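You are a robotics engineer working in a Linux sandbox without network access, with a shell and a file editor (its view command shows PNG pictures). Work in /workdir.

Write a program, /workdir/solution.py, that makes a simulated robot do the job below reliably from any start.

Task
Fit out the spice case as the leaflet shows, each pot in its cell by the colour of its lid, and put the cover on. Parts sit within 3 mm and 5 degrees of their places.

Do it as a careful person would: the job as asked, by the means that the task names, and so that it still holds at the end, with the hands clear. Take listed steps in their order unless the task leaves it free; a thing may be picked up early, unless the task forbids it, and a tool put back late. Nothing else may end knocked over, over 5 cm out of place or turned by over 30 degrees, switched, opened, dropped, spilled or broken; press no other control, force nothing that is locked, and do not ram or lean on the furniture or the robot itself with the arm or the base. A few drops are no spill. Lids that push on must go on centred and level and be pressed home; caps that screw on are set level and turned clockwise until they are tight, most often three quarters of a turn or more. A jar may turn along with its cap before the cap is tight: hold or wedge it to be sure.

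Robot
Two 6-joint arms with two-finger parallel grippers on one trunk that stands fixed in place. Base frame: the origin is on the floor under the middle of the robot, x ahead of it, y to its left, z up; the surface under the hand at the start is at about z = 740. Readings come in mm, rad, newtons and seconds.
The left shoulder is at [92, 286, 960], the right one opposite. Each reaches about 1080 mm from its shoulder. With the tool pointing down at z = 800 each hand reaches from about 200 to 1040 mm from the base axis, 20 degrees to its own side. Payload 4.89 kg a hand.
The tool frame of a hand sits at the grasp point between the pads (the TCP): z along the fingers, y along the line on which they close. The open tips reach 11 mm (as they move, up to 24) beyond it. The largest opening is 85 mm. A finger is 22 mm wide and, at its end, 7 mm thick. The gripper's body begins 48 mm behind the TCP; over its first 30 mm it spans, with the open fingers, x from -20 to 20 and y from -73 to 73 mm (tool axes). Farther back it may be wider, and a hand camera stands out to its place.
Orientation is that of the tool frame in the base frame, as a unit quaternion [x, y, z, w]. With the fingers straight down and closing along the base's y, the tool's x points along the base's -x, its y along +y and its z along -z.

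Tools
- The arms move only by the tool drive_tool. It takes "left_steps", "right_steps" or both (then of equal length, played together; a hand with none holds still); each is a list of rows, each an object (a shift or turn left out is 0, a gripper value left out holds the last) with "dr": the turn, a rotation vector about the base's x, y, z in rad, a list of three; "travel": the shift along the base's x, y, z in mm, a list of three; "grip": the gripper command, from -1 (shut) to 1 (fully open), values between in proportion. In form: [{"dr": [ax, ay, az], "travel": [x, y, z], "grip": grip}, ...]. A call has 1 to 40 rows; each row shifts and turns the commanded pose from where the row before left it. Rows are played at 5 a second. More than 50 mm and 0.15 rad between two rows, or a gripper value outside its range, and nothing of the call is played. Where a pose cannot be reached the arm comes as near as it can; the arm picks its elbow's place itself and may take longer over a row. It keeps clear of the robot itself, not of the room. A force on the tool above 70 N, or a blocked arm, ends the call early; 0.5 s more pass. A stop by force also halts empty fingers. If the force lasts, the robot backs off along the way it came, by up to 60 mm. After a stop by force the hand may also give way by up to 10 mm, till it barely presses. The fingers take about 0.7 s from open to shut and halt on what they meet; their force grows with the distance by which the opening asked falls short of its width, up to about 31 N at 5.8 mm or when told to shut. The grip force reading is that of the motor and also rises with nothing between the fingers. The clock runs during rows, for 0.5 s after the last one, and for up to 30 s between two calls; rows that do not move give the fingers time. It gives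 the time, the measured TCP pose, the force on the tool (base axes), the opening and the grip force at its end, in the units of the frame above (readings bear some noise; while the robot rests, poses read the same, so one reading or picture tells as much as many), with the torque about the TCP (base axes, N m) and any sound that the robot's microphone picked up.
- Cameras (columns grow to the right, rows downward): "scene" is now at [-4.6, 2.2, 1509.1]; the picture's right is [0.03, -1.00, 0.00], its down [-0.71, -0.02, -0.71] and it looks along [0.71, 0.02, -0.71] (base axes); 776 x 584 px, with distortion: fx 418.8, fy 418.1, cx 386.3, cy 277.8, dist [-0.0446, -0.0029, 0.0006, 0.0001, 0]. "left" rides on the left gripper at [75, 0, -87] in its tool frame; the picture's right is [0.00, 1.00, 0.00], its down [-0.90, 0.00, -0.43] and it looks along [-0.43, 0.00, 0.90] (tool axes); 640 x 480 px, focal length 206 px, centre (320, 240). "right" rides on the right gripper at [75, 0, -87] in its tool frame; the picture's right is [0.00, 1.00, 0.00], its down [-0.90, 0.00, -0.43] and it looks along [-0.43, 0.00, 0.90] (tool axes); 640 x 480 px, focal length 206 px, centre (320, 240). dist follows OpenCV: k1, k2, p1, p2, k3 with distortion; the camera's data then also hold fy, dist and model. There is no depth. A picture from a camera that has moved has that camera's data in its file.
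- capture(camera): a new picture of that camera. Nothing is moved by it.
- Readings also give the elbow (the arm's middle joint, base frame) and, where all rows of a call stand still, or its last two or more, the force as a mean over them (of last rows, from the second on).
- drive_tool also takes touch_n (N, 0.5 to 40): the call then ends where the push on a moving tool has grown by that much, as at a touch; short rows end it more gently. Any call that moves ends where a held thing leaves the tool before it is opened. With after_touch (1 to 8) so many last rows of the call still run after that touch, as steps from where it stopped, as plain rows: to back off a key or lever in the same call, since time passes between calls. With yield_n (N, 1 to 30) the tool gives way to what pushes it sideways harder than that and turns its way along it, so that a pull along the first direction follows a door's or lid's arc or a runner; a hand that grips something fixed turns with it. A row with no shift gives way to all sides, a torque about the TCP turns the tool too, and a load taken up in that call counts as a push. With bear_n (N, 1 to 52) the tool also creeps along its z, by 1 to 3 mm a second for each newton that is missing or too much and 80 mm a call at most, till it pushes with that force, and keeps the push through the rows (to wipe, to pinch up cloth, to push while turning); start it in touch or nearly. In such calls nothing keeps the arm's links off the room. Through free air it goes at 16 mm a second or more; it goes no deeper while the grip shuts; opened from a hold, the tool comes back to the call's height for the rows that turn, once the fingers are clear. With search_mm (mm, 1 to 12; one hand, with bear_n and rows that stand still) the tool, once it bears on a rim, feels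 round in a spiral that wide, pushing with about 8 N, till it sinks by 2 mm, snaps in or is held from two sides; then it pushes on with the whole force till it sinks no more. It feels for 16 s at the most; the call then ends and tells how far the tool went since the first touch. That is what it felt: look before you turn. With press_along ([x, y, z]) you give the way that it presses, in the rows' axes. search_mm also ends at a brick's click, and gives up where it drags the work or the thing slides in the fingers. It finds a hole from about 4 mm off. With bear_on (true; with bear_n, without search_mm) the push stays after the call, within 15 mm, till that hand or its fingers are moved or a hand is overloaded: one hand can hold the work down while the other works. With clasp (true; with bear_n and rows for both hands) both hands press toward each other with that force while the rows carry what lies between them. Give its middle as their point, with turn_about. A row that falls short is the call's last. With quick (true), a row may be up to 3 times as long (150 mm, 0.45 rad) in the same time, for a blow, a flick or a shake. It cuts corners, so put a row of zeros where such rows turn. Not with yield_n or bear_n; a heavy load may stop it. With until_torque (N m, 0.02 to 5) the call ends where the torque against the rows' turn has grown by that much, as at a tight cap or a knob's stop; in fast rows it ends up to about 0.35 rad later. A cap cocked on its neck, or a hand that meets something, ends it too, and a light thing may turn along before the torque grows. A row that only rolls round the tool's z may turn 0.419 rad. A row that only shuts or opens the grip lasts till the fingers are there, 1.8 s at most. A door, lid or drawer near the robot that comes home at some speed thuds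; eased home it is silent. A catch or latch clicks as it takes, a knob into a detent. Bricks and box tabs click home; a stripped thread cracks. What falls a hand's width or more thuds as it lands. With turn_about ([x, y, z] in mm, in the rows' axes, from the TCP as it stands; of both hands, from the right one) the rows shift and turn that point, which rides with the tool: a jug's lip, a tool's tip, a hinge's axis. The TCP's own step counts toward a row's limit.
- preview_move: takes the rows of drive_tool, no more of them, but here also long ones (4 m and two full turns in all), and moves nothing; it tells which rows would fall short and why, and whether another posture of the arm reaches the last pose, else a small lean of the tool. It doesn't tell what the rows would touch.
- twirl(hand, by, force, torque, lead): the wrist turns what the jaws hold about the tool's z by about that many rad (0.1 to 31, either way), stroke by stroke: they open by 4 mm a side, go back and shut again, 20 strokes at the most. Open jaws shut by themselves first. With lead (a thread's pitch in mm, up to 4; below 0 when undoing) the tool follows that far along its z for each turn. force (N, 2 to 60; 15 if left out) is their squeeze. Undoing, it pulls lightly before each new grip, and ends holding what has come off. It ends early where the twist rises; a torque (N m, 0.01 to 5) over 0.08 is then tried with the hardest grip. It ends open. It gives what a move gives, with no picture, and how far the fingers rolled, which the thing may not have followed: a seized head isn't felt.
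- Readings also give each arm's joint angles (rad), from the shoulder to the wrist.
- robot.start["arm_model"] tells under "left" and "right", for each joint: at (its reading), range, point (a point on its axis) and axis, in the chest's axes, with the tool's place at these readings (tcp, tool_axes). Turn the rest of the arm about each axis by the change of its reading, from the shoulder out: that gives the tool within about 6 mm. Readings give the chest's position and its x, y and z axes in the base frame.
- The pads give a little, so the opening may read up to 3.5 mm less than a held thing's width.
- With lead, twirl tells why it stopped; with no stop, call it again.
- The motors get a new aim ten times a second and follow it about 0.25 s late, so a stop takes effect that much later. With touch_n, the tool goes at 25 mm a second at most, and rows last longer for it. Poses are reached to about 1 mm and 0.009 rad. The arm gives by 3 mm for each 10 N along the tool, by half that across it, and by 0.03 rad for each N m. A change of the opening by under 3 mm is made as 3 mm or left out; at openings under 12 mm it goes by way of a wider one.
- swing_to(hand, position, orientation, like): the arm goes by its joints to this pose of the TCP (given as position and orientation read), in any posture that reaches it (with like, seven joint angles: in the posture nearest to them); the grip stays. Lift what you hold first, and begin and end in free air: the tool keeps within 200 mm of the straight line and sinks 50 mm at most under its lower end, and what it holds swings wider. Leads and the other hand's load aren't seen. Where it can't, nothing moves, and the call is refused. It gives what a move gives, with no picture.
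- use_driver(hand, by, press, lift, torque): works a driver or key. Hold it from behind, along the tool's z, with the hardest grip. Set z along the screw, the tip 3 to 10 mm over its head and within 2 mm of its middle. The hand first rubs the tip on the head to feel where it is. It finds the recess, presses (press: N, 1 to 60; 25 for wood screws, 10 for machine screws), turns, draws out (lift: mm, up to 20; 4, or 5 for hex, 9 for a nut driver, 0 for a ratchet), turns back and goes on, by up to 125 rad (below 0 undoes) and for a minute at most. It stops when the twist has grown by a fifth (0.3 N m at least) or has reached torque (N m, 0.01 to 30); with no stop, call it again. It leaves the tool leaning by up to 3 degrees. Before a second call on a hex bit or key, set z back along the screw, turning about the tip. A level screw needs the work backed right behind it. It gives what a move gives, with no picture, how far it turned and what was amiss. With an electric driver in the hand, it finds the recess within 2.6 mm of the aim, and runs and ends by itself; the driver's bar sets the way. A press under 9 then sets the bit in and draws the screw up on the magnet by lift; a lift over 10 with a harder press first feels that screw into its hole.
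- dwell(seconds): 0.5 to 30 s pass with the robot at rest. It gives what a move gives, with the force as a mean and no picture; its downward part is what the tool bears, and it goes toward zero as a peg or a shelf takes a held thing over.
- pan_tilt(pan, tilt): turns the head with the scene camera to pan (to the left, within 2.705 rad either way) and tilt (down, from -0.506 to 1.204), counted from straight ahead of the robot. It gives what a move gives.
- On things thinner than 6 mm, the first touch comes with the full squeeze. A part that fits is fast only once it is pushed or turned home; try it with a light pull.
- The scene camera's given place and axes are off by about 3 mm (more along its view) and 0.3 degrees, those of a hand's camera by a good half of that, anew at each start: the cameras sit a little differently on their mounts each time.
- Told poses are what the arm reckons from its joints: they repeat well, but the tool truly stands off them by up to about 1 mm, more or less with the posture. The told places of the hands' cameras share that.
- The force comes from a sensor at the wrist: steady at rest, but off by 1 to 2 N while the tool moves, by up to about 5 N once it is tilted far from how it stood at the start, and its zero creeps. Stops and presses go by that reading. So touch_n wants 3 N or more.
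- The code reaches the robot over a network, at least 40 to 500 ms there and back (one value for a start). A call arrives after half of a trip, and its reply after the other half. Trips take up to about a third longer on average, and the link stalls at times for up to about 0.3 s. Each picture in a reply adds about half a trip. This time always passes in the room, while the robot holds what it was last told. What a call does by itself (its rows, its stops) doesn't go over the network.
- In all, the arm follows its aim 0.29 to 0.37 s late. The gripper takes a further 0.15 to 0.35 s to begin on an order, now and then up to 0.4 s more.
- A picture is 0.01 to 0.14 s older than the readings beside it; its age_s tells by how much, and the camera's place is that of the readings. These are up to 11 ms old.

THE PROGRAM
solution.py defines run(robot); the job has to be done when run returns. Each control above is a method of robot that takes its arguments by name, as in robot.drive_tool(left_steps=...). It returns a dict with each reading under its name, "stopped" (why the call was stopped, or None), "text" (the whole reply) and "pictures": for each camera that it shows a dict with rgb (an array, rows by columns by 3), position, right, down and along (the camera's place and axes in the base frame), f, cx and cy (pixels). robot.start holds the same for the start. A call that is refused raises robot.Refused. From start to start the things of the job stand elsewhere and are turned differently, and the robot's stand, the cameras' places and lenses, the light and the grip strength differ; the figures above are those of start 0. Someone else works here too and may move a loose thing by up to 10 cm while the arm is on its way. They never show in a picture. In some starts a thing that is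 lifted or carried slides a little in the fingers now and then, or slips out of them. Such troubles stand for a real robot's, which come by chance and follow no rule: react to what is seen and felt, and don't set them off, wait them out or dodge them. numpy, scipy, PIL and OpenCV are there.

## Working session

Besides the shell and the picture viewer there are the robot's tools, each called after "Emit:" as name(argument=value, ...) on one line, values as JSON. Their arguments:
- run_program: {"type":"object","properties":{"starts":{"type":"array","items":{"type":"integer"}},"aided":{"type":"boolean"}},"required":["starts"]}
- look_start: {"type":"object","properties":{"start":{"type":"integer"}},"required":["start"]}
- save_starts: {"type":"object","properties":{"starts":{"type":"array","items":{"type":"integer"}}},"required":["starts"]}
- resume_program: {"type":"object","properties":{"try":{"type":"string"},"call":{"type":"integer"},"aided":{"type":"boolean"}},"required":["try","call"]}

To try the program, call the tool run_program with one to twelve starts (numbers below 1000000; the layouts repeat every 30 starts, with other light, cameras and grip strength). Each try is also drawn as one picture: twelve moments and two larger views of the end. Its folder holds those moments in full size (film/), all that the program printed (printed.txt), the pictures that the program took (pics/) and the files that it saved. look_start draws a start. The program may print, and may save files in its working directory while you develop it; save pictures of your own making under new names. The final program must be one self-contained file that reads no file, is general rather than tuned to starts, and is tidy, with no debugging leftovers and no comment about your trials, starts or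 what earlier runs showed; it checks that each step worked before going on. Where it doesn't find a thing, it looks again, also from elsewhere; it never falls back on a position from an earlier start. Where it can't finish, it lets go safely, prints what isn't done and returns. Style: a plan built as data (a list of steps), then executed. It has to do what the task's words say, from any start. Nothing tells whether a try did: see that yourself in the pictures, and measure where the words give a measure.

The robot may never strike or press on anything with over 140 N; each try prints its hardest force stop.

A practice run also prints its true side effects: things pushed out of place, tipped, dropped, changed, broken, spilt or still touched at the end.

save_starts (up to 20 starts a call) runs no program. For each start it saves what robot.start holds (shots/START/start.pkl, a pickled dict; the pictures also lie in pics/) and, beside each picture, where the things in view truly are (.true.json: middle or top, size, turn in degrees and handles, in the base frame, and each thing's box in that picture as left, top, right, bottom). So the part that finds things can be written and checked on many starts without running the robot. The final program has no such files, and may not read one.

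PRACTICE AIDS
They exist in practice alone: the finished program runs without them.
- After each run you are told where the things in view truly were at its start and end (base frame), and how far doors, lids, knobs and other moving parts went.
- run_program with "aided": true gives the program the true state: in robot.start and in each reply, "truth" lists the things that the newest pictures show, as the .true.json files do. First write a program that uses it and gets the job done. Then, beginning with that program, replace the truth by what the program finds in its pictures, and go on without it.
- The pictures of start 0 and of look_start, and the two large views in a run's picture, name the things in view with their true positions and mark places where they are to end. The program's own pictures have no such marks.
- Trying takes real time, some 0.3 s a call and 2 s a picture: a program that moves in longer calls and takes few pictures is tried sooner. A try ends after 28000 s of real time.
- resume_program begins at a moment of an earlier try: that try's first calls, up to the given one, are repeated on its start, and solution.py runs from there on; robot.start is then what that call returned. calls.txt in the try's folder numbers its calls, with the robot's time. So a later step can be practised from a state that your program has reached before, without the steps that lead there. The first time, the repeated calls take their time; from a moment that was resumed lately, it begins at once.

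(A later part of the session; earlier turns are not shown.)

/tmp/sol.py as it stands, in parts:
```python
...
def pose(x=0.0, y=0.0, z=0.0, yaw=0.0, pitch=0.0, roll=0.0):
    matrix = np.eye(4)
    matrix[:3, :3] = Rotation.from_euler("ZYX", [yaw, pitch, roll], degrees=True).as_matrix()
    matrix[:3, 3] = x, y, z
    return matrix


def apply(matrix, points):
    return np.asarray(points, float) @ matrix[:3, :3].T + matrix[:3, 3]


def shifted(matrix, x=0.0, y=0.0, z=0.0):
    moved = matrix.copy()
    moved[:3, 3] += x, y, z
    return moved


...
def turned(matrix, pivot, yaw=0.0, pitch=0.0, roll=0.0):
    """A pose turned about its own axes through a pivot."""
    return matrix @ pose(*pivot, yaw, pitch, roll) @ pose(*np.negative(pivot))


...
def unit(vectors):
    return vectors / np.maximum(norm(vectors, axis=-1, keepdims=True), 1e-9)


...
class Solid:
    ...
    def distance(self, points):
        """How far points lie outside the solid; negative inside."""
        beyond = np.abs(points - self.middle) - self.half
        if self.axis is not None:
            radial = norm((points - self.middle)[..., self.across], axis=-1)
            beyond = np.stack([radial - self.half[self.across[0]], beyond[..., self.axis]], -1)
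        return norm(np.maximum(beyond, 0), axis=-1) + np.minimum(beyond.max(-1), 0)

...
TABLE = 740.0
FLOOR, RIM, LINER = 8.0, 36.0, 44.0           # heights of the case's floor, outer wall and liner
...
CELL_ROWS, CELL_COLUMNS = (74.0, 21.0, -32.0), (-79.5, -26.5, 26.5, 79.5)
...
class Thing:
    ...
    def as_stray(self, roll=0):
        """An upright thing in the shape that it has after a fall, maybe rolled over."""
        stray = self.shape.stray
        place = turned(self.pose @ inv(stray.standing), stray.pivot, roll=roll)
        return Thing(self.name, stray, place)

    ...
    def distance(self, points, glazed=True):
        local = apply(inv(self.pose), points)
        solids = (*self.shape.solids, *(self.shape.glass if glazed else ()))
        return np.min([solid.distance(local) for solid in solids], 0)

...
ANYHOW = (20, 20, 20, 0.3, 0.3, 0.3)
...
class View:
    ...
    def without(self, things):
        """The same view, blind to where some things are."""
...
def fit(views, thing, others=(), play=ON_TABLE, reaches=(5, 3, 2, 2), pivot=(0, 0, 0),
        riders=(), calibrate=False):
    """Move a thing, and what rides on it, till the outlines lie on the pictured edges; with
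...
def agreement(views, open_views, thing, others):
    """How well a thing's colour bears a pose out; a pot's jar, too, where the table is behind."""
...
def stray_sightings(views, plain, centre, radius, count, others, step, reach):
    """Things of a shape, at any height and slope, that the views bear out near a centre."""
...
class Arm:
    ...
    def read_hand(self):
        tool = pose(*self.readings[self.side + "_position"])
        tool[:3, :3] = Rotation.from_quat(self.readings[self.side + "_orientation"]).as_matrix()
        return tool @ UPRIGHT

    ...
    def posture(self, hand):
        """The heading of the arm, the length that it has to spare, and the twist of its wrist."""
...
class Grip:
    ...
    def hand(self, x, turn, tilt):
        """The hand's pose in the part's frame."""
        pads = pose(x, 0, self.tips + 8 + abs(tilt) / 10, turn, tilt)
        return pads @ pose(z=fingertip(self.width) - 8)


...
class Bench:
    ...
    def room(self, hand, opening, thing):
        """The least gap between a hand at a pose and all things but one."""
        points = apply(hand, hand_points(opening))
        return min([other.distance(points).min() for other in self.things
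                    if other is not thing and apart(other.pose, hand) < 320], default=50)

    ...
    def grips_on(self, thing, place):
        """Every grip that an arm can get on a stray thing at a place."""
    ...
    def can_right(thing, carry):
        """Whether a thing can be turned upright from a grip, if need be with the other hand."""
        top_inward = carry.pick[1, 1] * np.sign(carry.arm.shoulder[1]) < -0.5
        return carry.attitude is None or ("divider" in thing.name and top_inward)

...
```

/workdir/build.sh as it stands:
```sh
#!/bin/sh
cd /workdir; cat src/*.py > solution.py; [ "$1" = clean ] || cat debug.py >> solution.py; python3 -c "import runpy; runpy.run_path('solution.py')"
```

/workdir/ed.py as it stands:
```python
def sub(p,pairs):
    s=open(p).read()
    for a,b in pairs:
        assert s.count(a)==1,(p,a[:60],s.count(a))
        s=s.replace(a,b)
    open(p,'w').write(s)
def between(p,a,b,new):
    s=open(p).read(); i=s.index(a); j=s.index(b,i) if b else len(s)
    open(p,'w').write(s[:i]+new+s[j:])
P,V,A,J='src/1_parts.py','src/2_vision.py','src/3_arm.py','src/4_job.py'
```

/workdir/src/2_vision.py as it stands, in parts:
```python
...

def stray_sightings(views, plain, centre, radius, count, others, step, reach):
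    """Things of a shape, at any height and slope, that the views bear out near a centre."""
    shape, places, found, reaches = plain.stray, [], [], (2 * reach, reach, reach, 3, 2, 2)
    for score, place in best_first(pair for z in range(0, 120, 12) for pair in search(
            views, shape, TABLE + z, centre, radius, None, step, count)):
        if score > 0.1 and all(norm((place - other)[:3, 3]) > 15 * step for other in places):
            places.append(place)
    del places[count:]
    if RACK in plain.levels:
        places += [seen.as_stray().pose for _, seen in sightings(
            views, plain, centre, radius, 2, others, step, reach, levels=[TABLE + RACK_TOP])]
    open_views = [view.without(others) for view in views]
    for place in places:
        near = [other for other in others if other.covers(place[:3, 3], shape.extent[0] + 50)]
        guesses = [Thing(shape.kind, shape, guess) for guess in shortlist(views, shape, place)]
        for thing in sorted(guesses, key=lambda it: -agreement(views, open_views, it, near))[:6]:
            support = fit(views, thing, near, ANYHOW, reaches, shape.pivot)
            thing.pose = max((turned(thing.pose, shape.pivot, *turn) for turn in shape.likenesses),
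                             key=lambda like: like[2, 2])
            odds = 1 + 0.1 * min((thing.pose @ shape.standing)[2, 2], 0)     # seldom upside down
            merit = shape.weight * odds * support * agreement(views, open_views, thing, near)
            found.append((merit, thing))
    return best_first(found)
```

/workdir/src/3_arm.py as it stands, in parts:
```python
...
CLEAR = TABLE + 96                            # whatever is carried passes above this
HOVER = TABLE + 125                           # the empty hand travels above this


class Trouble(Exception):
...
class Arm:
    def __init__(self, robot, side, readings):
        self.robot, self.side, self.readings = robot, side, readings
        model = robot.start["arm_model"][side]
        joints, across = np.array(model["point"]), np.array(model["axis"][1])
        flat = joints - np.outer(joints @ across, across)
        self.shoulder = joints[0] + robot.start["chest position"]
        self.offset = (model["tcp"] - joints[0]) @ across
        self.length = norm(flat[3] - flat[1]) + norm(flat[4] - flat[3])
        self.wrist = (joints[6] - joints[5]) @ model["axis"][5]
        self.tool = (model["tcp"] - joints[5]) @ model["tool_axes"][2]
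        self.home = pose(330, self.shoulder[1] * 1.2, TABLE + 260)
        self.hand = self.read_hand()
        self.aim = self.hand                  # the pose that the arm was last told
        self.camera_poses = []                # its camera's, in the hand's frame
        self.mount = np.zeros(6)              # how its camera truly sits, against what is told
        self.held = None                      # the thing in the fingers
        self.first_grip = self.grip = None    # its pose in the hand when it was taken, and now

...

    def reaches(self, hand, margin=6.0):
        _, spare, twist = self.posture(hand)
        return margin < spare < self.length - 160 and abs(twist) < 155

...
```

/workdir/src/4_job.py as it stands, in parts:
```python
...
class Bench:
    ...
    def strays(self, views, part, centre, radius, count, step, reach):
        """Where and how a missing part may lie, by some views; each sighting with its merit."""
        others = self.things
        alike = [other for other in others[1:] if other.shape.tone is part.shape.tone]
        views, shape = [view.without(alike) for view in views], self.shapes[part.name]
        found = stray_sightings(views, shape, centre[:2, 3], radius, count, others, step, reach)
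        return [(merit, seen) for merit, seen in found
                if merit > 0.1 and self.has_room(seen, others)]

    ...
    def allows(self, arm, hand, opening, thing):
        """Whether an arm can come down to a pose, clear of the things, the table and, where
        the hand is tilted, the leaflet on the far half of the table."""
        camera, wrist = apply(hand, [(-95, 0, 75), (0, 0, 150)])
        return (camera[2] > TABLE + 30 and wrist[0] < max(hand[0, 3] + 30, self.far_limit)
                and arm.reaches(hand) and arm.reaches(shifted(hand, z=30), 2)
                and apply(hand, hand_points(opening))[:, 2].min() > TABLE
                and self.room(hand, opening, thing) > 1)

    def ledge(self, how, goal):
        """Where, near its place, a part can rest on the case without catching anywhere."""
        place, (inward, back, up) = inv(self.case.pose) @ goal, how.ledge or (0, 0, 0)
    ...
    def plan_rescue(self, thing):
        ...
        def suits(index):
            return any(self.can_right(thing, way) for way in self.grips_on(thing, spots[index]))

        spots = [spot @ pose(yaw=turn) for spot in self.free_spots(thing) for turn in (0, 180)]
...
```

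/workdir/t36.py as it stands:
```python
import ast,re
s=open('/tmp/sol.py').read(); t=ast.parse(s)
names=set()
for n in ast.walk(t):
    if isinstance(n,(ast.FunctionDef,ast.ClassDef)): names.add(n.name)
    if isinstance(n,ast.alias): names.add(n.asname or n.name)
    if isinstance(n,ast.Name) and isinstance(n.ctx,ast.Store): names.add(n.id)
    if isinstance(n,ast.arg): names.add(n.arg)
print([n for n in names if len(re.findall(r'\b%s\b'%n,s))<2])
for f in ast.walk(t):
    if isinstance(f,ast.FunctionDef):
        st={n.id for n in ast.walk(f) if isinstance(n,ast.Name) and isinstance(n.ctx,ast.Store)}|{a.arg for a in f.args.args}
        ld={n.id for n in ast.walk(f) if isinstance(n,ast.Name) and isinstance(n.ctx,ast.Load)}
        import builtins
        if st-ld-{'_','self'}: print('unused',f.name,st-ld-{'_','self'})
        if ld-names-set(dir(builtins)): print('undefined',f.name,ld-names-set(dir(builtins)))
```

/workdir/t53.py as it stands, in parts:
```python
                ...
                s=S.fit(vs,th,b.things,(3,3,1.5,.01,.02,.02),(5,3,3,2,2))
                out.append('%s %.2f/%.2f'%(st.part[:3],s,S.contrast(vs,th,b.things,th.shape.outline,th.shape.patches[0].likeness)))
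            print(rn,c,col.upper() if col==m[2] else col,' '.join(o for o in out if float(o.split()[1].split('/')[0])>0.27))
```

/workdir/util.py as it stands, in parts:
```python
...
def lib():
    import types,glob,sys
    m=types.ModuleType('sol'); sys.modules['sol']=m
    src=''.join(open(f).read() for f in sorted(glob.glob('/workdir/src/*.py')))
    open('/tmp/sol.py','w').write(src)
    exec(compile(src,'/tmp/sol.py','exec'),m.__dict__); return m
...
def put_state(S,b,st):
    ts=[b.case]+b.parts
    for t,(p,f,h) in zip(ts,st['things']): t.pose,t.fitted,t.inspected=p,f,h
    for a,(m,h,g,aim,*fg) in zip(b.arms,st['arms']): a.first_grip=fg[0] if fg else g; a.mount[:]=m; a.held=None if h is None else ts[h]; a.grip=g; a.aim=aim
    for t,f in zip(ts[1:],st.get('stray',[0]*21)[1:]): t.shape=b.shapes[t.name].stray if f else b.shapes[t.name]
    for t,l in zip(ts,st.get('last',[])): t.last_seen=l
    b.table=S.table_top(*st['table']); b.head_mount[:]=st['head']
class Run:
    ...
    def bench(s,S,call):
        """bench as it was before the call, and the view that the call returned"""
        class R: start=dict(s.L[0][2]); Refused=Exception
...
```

```bash
cd /workdir && sed -i 's/S.contrast(vs,th,b.things,th.shape.outline,th.shape.patches\[0\].likeness)/S.agreement(vs,[v.without(b.things) for v in vs],th.as_stray(),b.things)/' t53.py && python3 t53.py 37 | cut -c1-200 | head -70
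```

```text
037:49 364 BLUE 
037:49 364 black 
037:49 364 brown 
037:49 370 BLUE 
037:49 370 black 
037:49 370 brown 
037:49 522 BLACK bla 0.52/0.49
037:49 522 brown 
037:49 631 black bla 0.54/0.54
037:49 631 GREY bla 0.35/0.00
037:49 631 brown 
037:49 723 black bla 0.59/0.51
037:49 723 brown 
037:49 723 WHITE bla 0.37/0.08
037:60 277 black 
037:60 277 brown 
037:60 277 YELLOW 
037:60 442 PURPLE 
037:60 442 black gre 0.30/-0.01
037:60 442 brown 
037:60 571 black 
037:60 571 BROWN 
037:60 1001 BLACK 
037:60 1001 brown 
037:60 1145 black 
037:60 1145 GREY 
037:60 1145 brown 
037:60 1151 black 
037:60 1151 GREY 
037:60 1151 brown 
037:61 526 BLUE 
037:61 526 black 
037:61 526 brown 
037:61 713 BLACK bla 0.59/0.42
037:61 713 brown 
037:61 728 BLACK bla 0.62/0.37
037:61 728 brown 
037:61 743 BLACK bla 0.65/0.37
037:61 743 brown 
037:61 758 BLACK bla 0.58/0.38
037:61 758 brown 
037:61 862 black bla 0.42/-0.20 gre 0.45/-0.04
037:61 862 GREY bla 0.31/-0.11 gre 0.81/0.50
037:61 862 brown bla 0.30/-0.12
037:61 923 black 
037:61 923 brown 
037:61 923 WHITE 
037:61 929 black bla 0.30/-0.19
037:61 929 brown bla 0.38/-0.05
037:61 929 WHITE bla 0.52/-0.04
037:62 243 black 
037:62 243 RED 
037:62 243 brown bla 0.29/0.24
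037:62 249 black blu 0.29/-0.00 pur 0.31/0.03
037:62 249 RED pur 0.28/0.00
037:62 249 brown 
037:62 351 black tea 0.28/0.00 blu 0.28/0.03
037:62 351 brown 
037:62 351 YELLOW 
037:62 492 PURPLE 
037:62 492 black 
037:62 492 brown 
037:62 498 PURPLE 
037:62 498 black pur 0.29/-0.04 bro 0.29/0.03 bla 0.28/0.02
037:62 498 brown bro 0.31/-0.06
037:62 561 black 
037:62 561 brown 
037:62 561 PINK pin 0.81/0.76
037:62 794 black gre 0.36/-0.09
037:62 794 GREY gre 0.81/0.74
```

```bash
cd /workdir && cat > /tmp/e.py <<'E'
from ed import *
sub(V,[('''def stray_sightings(views, plain, centre, radius, count, others, step, reach):
    """Things of a shape, at any height and slope, that the views bear out near a centre."""
    shape, places, found, reaches = plain.stray, [], [], (2 * reach, reach, reach, 3, 2, 2)
''','''def stray_sightings(views, plain, centre, radius, count, others, step, reach, seats):
    """Things of a shape that the views bear out near a centre, lying anyhow or in a seat."""
    def rated(thing, near, play, reaches):
        support = fit(views, thing, near, play, reaches, shape.pivot)
        thing.pose = max((turned(thing.pose, shape.pivot, *turn) for turn in shape.likenesses),
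                         key=lambda like: like[2, 2])
        odds = 1 + 0.1 * min((thing.pose @ shape.standing)[2, 2], 0)     # seldom upside down
        return shape.weight * odds * support * agreement(views, open_views, thing, near), thing

    shape, places, open_views = plain.stray, [], [view.without(others) for view in views]
'''),
('''    open_views = [view.without(others) for view in views]
    for place in places:
''','''    found = [rated(Thing(shape.kind, plain, seat).as_stray(), others, SEATED, (5, 3, 2, 2))
             for seat in seats if norm(seat[:2, 3] - centre) < radius]
    for place in places:
'''),
('''            support = fit(views, thing, near, ANYHOW, reaches, shape.pivot)
            thing.pose = max((turned(thing.pose, shape.pivot, *turn) for turn in shape.likenesses),
                             key=lambda like: like[2, 2])
            odds = 1 + 0.1 * min((thing.pose @ shape.standing)[2, 2], 0)     # seldom upside down
            merit = shape.weight * odds * support * agreement(views, open_views, thing, near)
            found.append((merit, thing))
''','''            found.append(rated(thing, near, ANYHOW, (2 * reach, reach, reach, 3, 2, 2)))
''')])
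sub(J,[('''        found = stray_sightings(views, shape, centre[:2, 3], radius, count, others, step, reach)
''','''        cells = [self.case.pose @ pose(x, y, FLOOR) for x, y in product(CELL_COLUMNS, CELL_ROWS)]
        found = stray_sightings(views, shape, centre[:2, 3], radius, count, others, step, reach,
                                cells if shape.kind == "pot" else ())
'''),
('''            return any(self.can_right(thing, way) for way in self.grips_on(thing, spots[index]))
''','''            return all(any(self.can_right(thing, way)
                           for way in self.grips_on(thing, shifted(spots[index], *error)))
                       for error in ((6, 0), (-3, 5), (-3, -5)))
'''),
('''                and self.room(hand, opening, thing) > 1)
''','''                and self.room(hand, opening, thing) > 1
                and all(other.distance(forearm).min() > FOREARM for other in self.things
                        if other is not thing))
'''),
('''        camera, wrist = apply(hand, [(-95, 0, 75), (0, 0, 150)])
''','''        (camera, wrist), forearm = apply(hand, [(-95, 0, 75), (0, 0, 150)]), arm.forearm(hand)
''')])
sub(A,[('''        self.tool = (model''','''        self.crank = (joints[4] - joints[5]) @ across
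        self.tool = (model'''),
('''    def reaches(self, hand, margin=6.0):
''','''    def forearm(self, hand):
        """Points along the joint at the forearm's end."""
        across = pose(yaw=self.posture(hand)[0])[:3, 1]
        link = unit(np.cross(across, hand[:3, 2]))
        end = apply(hand, (0, 0, self.tool)) - abs(self.wrist) * link
        return end + np.outer((0, 0.5, 1), self.crank * across)

    def reaches(self, hand, margin=6.0):
'''),
('''HOVER = TABLE + 125                           # the empty hand travels above this
''','''HOVER = TABLE + 125                           # the empty hand travels above this
FOREARM = 85                                  # the room that the forearm's end needs around it
''')])
E
PYTHONPATH=. python3 /tmp/e.py; grep -n 'ANYHOW =' -B3 -A3 src/*.py; grep -n 'stray_sightings' debug.py t*.py | head
```

```text
src/2_vision.py-2-
src/2_vision.py-3-# How far a pose may give in a fit: mm along, then rad about, the thing's own axes.
src/2_vision.py-4-ON_TABLE = (30, 30, 0.5, 1e-4, 1e-4, 0.2)
src/2_vision.py:5:ANYHOW = (20, 20, 20, 0.3, 0.3, 0.3)
src/2_vision.py-6-MOUNT_PLAY = (1.5, 1.5, 2.5, 0.003, 0.003, 0.003)
src/2_vision.py-7-
src/2_vision.py-8-# The right half of the gripper in its own camera's picture, at openings of 8 and 85 mm.
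t17.py:11:    F=S.stray_sightings(V,sh,b.table.pose[:2,3],680,count,O,4,3) if wide else S.stray_sightings(V,sh,centre,50,2,O,2,6)
t41.py:7:t=time.time(); r=S.stray_sightings(vs,sh,p.last_seen[:2,3],110,3,b.things,2.5,5); print('%.0fs'%(time.time()-t))
t43.py:15:    for m,seen in S.stray_sightings(vs,plain,(620,-460),110,3,others,2.5,5)[:6]:
t48.py:9:for m,x in S.stray_sightings(vs,plain,(785,104),110,3,b.things,2.5,5)[:8]: print('%.2f'%m,_p(x.pose))
```

```bash
cd /workdir && sed -i 's/^ANYHOW = (20, 20, 20, 0.3, 0.3, 0.3)$/&\nSEATED = (2, 2, 2, 0.02, 0.02, 0.02)/' src/2_vision.py && cat > t54.py <<'E'
import util,sys,glob,numpy as np
np.set_printoptions(precision=0,suppress=True)
S=util.lib()
for d in sorted(glob.glob('runs/0[23]*_start*/calls.pkl')):
    rn=d[5:-10].replace('_start',':')
    try: R=util.Run(rn)
    except Exception as e: print(rn,e); continue
    out=[]
    for c,e in enumerate(R.L):
        if e[0]!='drive_tool': continue
        side='left' if 'left_steps' in e[1] else 'right'; q=e[2][side+'_orientation']
        z=S.Rotation.from_quat(q).as_matrix()[2,2]
        if z<-0.95 or e[2][side+'_position'][2]>850: continue
        try: b,_,v=R.bench(S,max(k for k in R.pic if k<=c))
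        except Exception as ex: continue
        util.put_state(S,b,e[3]); arm=[a for a in b.arms if a.side==side][0]; arm.readings.update(e[2]); h=arm.read_hand(); F=arm.forearm(h)
        ds=[(t.distance(F),t.name) for t in b.things]; m=min(ds,key=lambda x:x[0].min())
        if m[0].min()<90: out.append((c,m[1],m[0],F[2]))
    for o in out: print(rn,*o)
E
timeout 550 python3 t54.py | head -60
```

```text
037:61 451 blue pot [95. 68. 72.] [545.  62. 874.]
037:61 452 blue pot [96. 74. 79.] [548.  66. 879.]
```

```bash
cd /workdir && (python3 t51.py 37:49 37:62 > /tmp/a.txt & python3 t51.py 37:61 37:64 > /tmp/b.txt; wait); cat /tmp/a.txt /tmp/b.txt | cut -c1-150
```

```text
037:49:364 blue old [] | true [ 718. -101.  805.] tilt 94 MISSED 2s
037:49:370 blue old 0.52 new 0.52 rival 0.35 [ 718. -102.  804.] tilt 91 | true [ 718. -101.  805.] tilt 94 err 1 3s
037:49:522 black old [] new 0.25 rival 0.11 [ 748. -113.  780.] tilt 1 4s
037:49:544 black old 0.12 new 0.24 rival 0.00 [ 749. -112.  781.] tilt 0 4s
037:49:566 black old 0.10 new 0.23 rival 0.00 [ 749. -113.  780.] tilt 0 4s
037:49:588 black old 0.11 new 0.27 rival 0.11 [ 747. -109.  782.] tilt 8 4s
037:49:617 black old 0.11 new 0.25 rival 0.11 [ 745. -111.  781.] tilt 7 4s
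037:49:624 black old [] 3s
037:49:631 grey old 0.23 new 0.28 rival 0.23 [783.  -8. 758.] tilt 86 3s
037:49:638 grey old 0.66 new 0.66 rival 0.17 [813.  23. 762.] tilt 87 3s
037:49:657 grey old 0.46 new 0.46 rival 0.24 [632.  52. 763.] tilt 89 2s
037:49:717 black old 0.23 new 0.24 rival 0.11 [ 750. -112.  780.] tilt 1 4s
037:49:723 white old 0.94 new 0.94 rival 0.30 [ 735. -222.  799.] tilt 56 3s
037:62:243 red old 0.72 new 0.72 rival 0.00 [678. -70. 797.] tilt 47 | true [678. -70. 799.] tilt 49 err 2 3s
037:62:249 red old 0.75 new 0.75 rival 0.00 [678. -70. 798.] tilt 47 | true [678. -70. 799.] tilt 49 err 1 3s
037:62:351 yellow old [] | true [519.  60. 761.] tilt 90 MISSED 2s
037:62:358 yellow old 0.88 new 0.88 rival 0.20 [520.  61. 761.] tilt 90 | true [519.  60. 761.] tilt 90 err 2 2s
037:62:378 yellow old 0.88 new 0.88 rival 0.24 [ 579. -247.  761.] tilt 92 | true [ 577. -246.  761.] tilt 90 err 2 3s
037:62:492 purple old 0.72 new 0.72 rival 0.49 [594. -53. 816.] tilt 1 | true [594. -53. 817.] tilt 0 err 1 4s
037:62:498 purple old 0.70 new 0.70 rival 0.11 [594. -53. 816.] tilt 0 | true [594. -53. 817.] tilt 0 err 1 4s
037:62:561 pink old 0.62 new 0.64 rival 0.31 [554. -77. 781.] tilt 0 | true [553. -78. 781.] tilt 0 err 1 4s
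037:62:641 brown old 0.19 new 0.18 rival 0.12 [880. -47. 788.] tilt 51 | true [728.  47. 761.] tilt 90 err 181 2s
037:62:648 brown old [] | true [728.  47. 761.] tilt 90 MISSED 1s
037:62:654 brown old 0.85 new 0.85 rival 0.55 [729.  47. 761.] tilt 88 | true [728.  47. 761.] tilt 90 err 1 2s
037:62:674 brown old 1.06 new 1.06 rival 0.68 [ 583. -250.  762.] tilt 94 | true [ 581. -250.  761.] tilt 90 err 2 3s
037:62:735 black old 0.78 new 0.78 rival 0.35 [646. 120. 762.] tilt 92 2s
037:62:794 grey old 0.55 new 0.61 rival 0.00 [623. -47. 781.] tilt 0 4s
037:62:857 white old 0.66 new 0.68 rival 0.22 [572. -27. 781.] tilt 0 4s
037:61:300 green old 0.56 new 0.56 rival 0.46 [552. 114. 761.] tilt 92 | true [552. 113. 761.] tilt 90 err 1 2s
037:61:320 green old 0.66 new 0.66 rival 0.47 [ 523. -283.  764.] tilt 95 | true [ 523. -281.  761.] tilt 90 err 3 2s
037:61:340 green old 0.50 new 0.50 rival 0.46 [782.  20. 760.] tilt 85 | true [783.  20. 761.] tilt 90 err 2 3s
037:61:360 green old 0.69 new 0.69 rival 0.50 [ 519. -283.  764.] tilt 95 | true [ 518. -281.  761.] tilt 90 err 3 2s
037:61:380 green old 0.53 new 0.53 rival 0.46 [783.  22. 760.] tilt 86 | true [783.  22. 761.] tilt 90 err 2 3s
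037:61:400 green old 0.69 new 0.68 rival 0.47 [ 518. -284.  764.] tilt 95 | true [ 517. -282.  761.] tilt 90 err 3 2s
037:61:420 green old 0.51 new 0.51 rival 0.47 [782.  23. 759.] tilt 85 | true [783.  23. 761.] tilt 90 err 2 3s
037:61:440 green old 0.68 new 0.68 rival 0.51 [ 516. -283.  764.] tilt 95 | true [ 516. -281.  761.] tilt 90 err 4 2s
037:61:526 blue old [] | true [477. -15. 761.] tilt 90 MISSED 0s
037:61:532 blue old 1.00 new 1.00 rival 0.00 [478. -14. 762.] tilt 92 | true [477. -15. 761.] tilt 90 err 2 2s
037:61:553 blue old 1.09 new 1.09 rival 0.34 [ 520. -279.  762.] tilt 90 | true [ 520. -278.  761.] tilt 90 err 2 2s
037:61:573 blue old 1.09 new 1.08 rival 0.63 [572.  22. 762.] tilt 93 | true [572.  24. 761.] tilt 90 err 2 2s
037:61:713 black old 0.27 new 0.25 rival 0.19 [ 642. -131.  781.] tilt 1 4s
037:61:728 black old 0.25 new 0.25 rival 0.23 [ 643. -146.  831.] tilt 146 4s
037:61:743 black old 0.22 new 0.24 rival 0.11 [ 642. -131.  781.] tilt 1 4s
037:61:758 black old [] new 0.22 rival 0.21 [ 649. -144.  832.] tilt 147 4s
037:61:780 black old 0.19 new 0.21 rival 0.19 [ 643. -131.  782.] tilt 1 4s
037:61:802 black old [] new 0.22 rival 0.21 [ 642. -130.  782.] tilt 1 4s
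037:61:824 black old 0.23 new 0.24 rival 0.23 [ 643. -140.  842.] tilt 162 4s
037:61:830 black old [] 1s
037:61:862 grey old 0.37 new 0.41 rival 0.00 [ 647. -185.  782.] tilt 0 4s
037:61:923 white old 0.71 new 0.71 rival 0.33 [ 650. -193.  847.] tilt 0 4s
037:61:929 white old 0.92 new 0.46 rival 0.44 [ 641. -209.  855.] tilt 48 4s
037:64:43 yellow old 0.89 new 0.89 rival 0.59 [591. 112. 771.] tilt 5 | true [592. 114. 773.] tilt 0 err 3 2s
037:64:370 blue old [] | true [685.   6. 761.] tilt 90 MISSED 1s
037:64:377 blue old 1.11 new 1.11 rival 0.30 [685.   4. 762.] tilt 92 | true [685.   6. 761.] tilt 90 err 2 2s
037:64:512 black old 0.43 new 0.43 rival 0.22 [786.  -6. 758.] tilt 96 3s
037:64:525 black old 0.35 new 0.35 rival 0.17 [791.  40. 760.] tilt 89 3s
037:64:546 black old 0.63 new 0.63 rival 0.18 [651.  -9. 759.] tilt 88 2s
037:64:566 black old 0.71 new 0.71 rival 0.37 [734.  96. 760.] tilt 90 2s
037:64:580 black old 0.72 new 0.72 rival 0.30 [735.  96. 761.] tilt 90 2s
037:64:600 black old 0.36 new 0.27 rival 0.20 [650. -11. 755.] tilt 75 2s
037:64:662 grey old 1.04 new 1.04 rival 0.57 [743. -44. 815.] tilt 48 4s
```

```bash
cd /workdir && cat > /tmp/e.py <<'E'
from ed import *
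sub(V,[('def rated(thing, near, play, reaches):','def rated(thing, near, play, reaches, odds=1.0):'),
('''        odds = 1 + 0.1 * min((thing.pose @ shape.standing)[2, 2], 0)     # seldom upside down
''','''        odds += 0.1 * min((thing.pose @ shape.standing)[2, 2], 0)        # seldom upside down
'''),
('others, SEATED, (5, 3, 2, 2))','others, SEATED, (5, 3, 2, 2), 1.8)')])
E
PYTHONPATH=. python3 /tmp/e.py; grep -nE '.{101,}' src/*.py; python3 -c "import util; util.lib()"; python3 t36.py; python3 t51.py 37:61:758; python3 sum.py 37:61 | grep -v 'hardest press' | grep -v STRAYS | grep -v '^   \.\.$' | sed -n '/blue pot/,$p' | cut -c1-200 | head -60; ./build.sh; tail -5 solution.py
```

```text
[]
undefined run {'trouble'}
undefined drive {'refusal'}
undefined see_through {'trouble'}
037:61:758 black old [] new 0.38 rival 0.22 [ 643. -131.  781.] tilt 1 4s
c497 blue pot  L
  c504 TEXT test drop at (616.56 -54.61 836.22 | -35.38 -0.0 -0.1)  
  c Trouble with the blue pot: test drop.  
  c507 TRUTH juniper pot [477. -15. 761.] -30.0 tilt 90  
  c532 FALLEN blue pot (477.82 -13.77 740.00 | -120.01 0.0 0.0) None  
c532 blue pot  L
   .. relay
   .. gap0.1
  c549 TRUTH juniper pot [ 520. -278.  761.] -180.0 tilt 90  
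   .. R
   .. relay
   .. gap0.4
  c569 TRUTH juniper pot [572.  24. 761.] -180.0 tilt 90  
   .. R(tilt 43,-21)
   .. relay
   .. c582 held[17.1 0.4 -3.0|-0.0 -0.6]
   .. gap-3.8
   .. L
  c590 TRUTH juniper pot [713.  24. 773.] 169.0 tilt 0  
   .. MOVED L
   .. gap0.2
c607 purple pot  L
   .. gap0.3
c624 pink pot  R
   .. gap0.4
c643 brown pot  L
  c650 TEXT test drop at (492.28 33.77 814.50 | -29.91 -0.4 -0.0)  
  c Trouble with the brown pot: test drop.  
  c653 TRUTH clove pot [492.  34. 773.] 14.0 tilt 0  
c666 brown pot  L
   .. gap0.1
   .. seat[-1.2 -0.2 2.5|-0.0 0.0 s0.41]
c684 black pot  L
  c691 TEXT test drop at (642.23 -131.50 835.65 | -40.39 -0.0 0.3)  
  c Trouble with the black pot: test drop.  
  c713 FALLEN black pot (649.45 -160.99 827.97 | 103.90 66.1 -0.4) None  
c713 black pot  L(tilt 25,0)
   .. L(tilt 45,0)
   .. L(tilt 25,0)
  c Trouble with the black pot: no black pot is in sight.  
  c780 black pot None []  
c780 black pot 
  c Trouble with the black pot: no black pot is in sight.  
  c802 black pot None []  
c802 black pot 
  c Trouble with the black pot: no black pot is in sight.  
  c830 FALLEN black pot (643.37 -163.71 820.66 | 91.87 56.8 -0.4) None  
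  c SKIPPED black pot  
c830 grey pot  L
  c840 TEXT test drop at (646.21 -185.13 826.71 | -40.75 0.1 -0.2)  
  c Trouble with the grey pot: test drop.  
  c862 FALLEN grey pot (648.29 -202.08 778.82 | -87.27 -81.5 -0.6) None  
c862 grey pot  R(tilt -42,109)
   .. relay
   .. c870 held[4.7 0.7 -3.5|-0.0 0.3]
   .. gap-1.7
   .. L
   .. MOVED L
   .. gap0.8
c894 white pot  L
    finally:
        _pk.dump(_S['log'],open('calls.pkl','wb')); _log('END real %.0f cpu %.0f'%(_tm.time()-t,_tm.process_time())); print(' '*3000)
@_on(Bench)
def _draw_case(s,arm,hand,shift):
    _log('TEXT draw',arm.side,_p(hand),shift); yield; _log('TEXT drawn',_p(s.case.pose))
```

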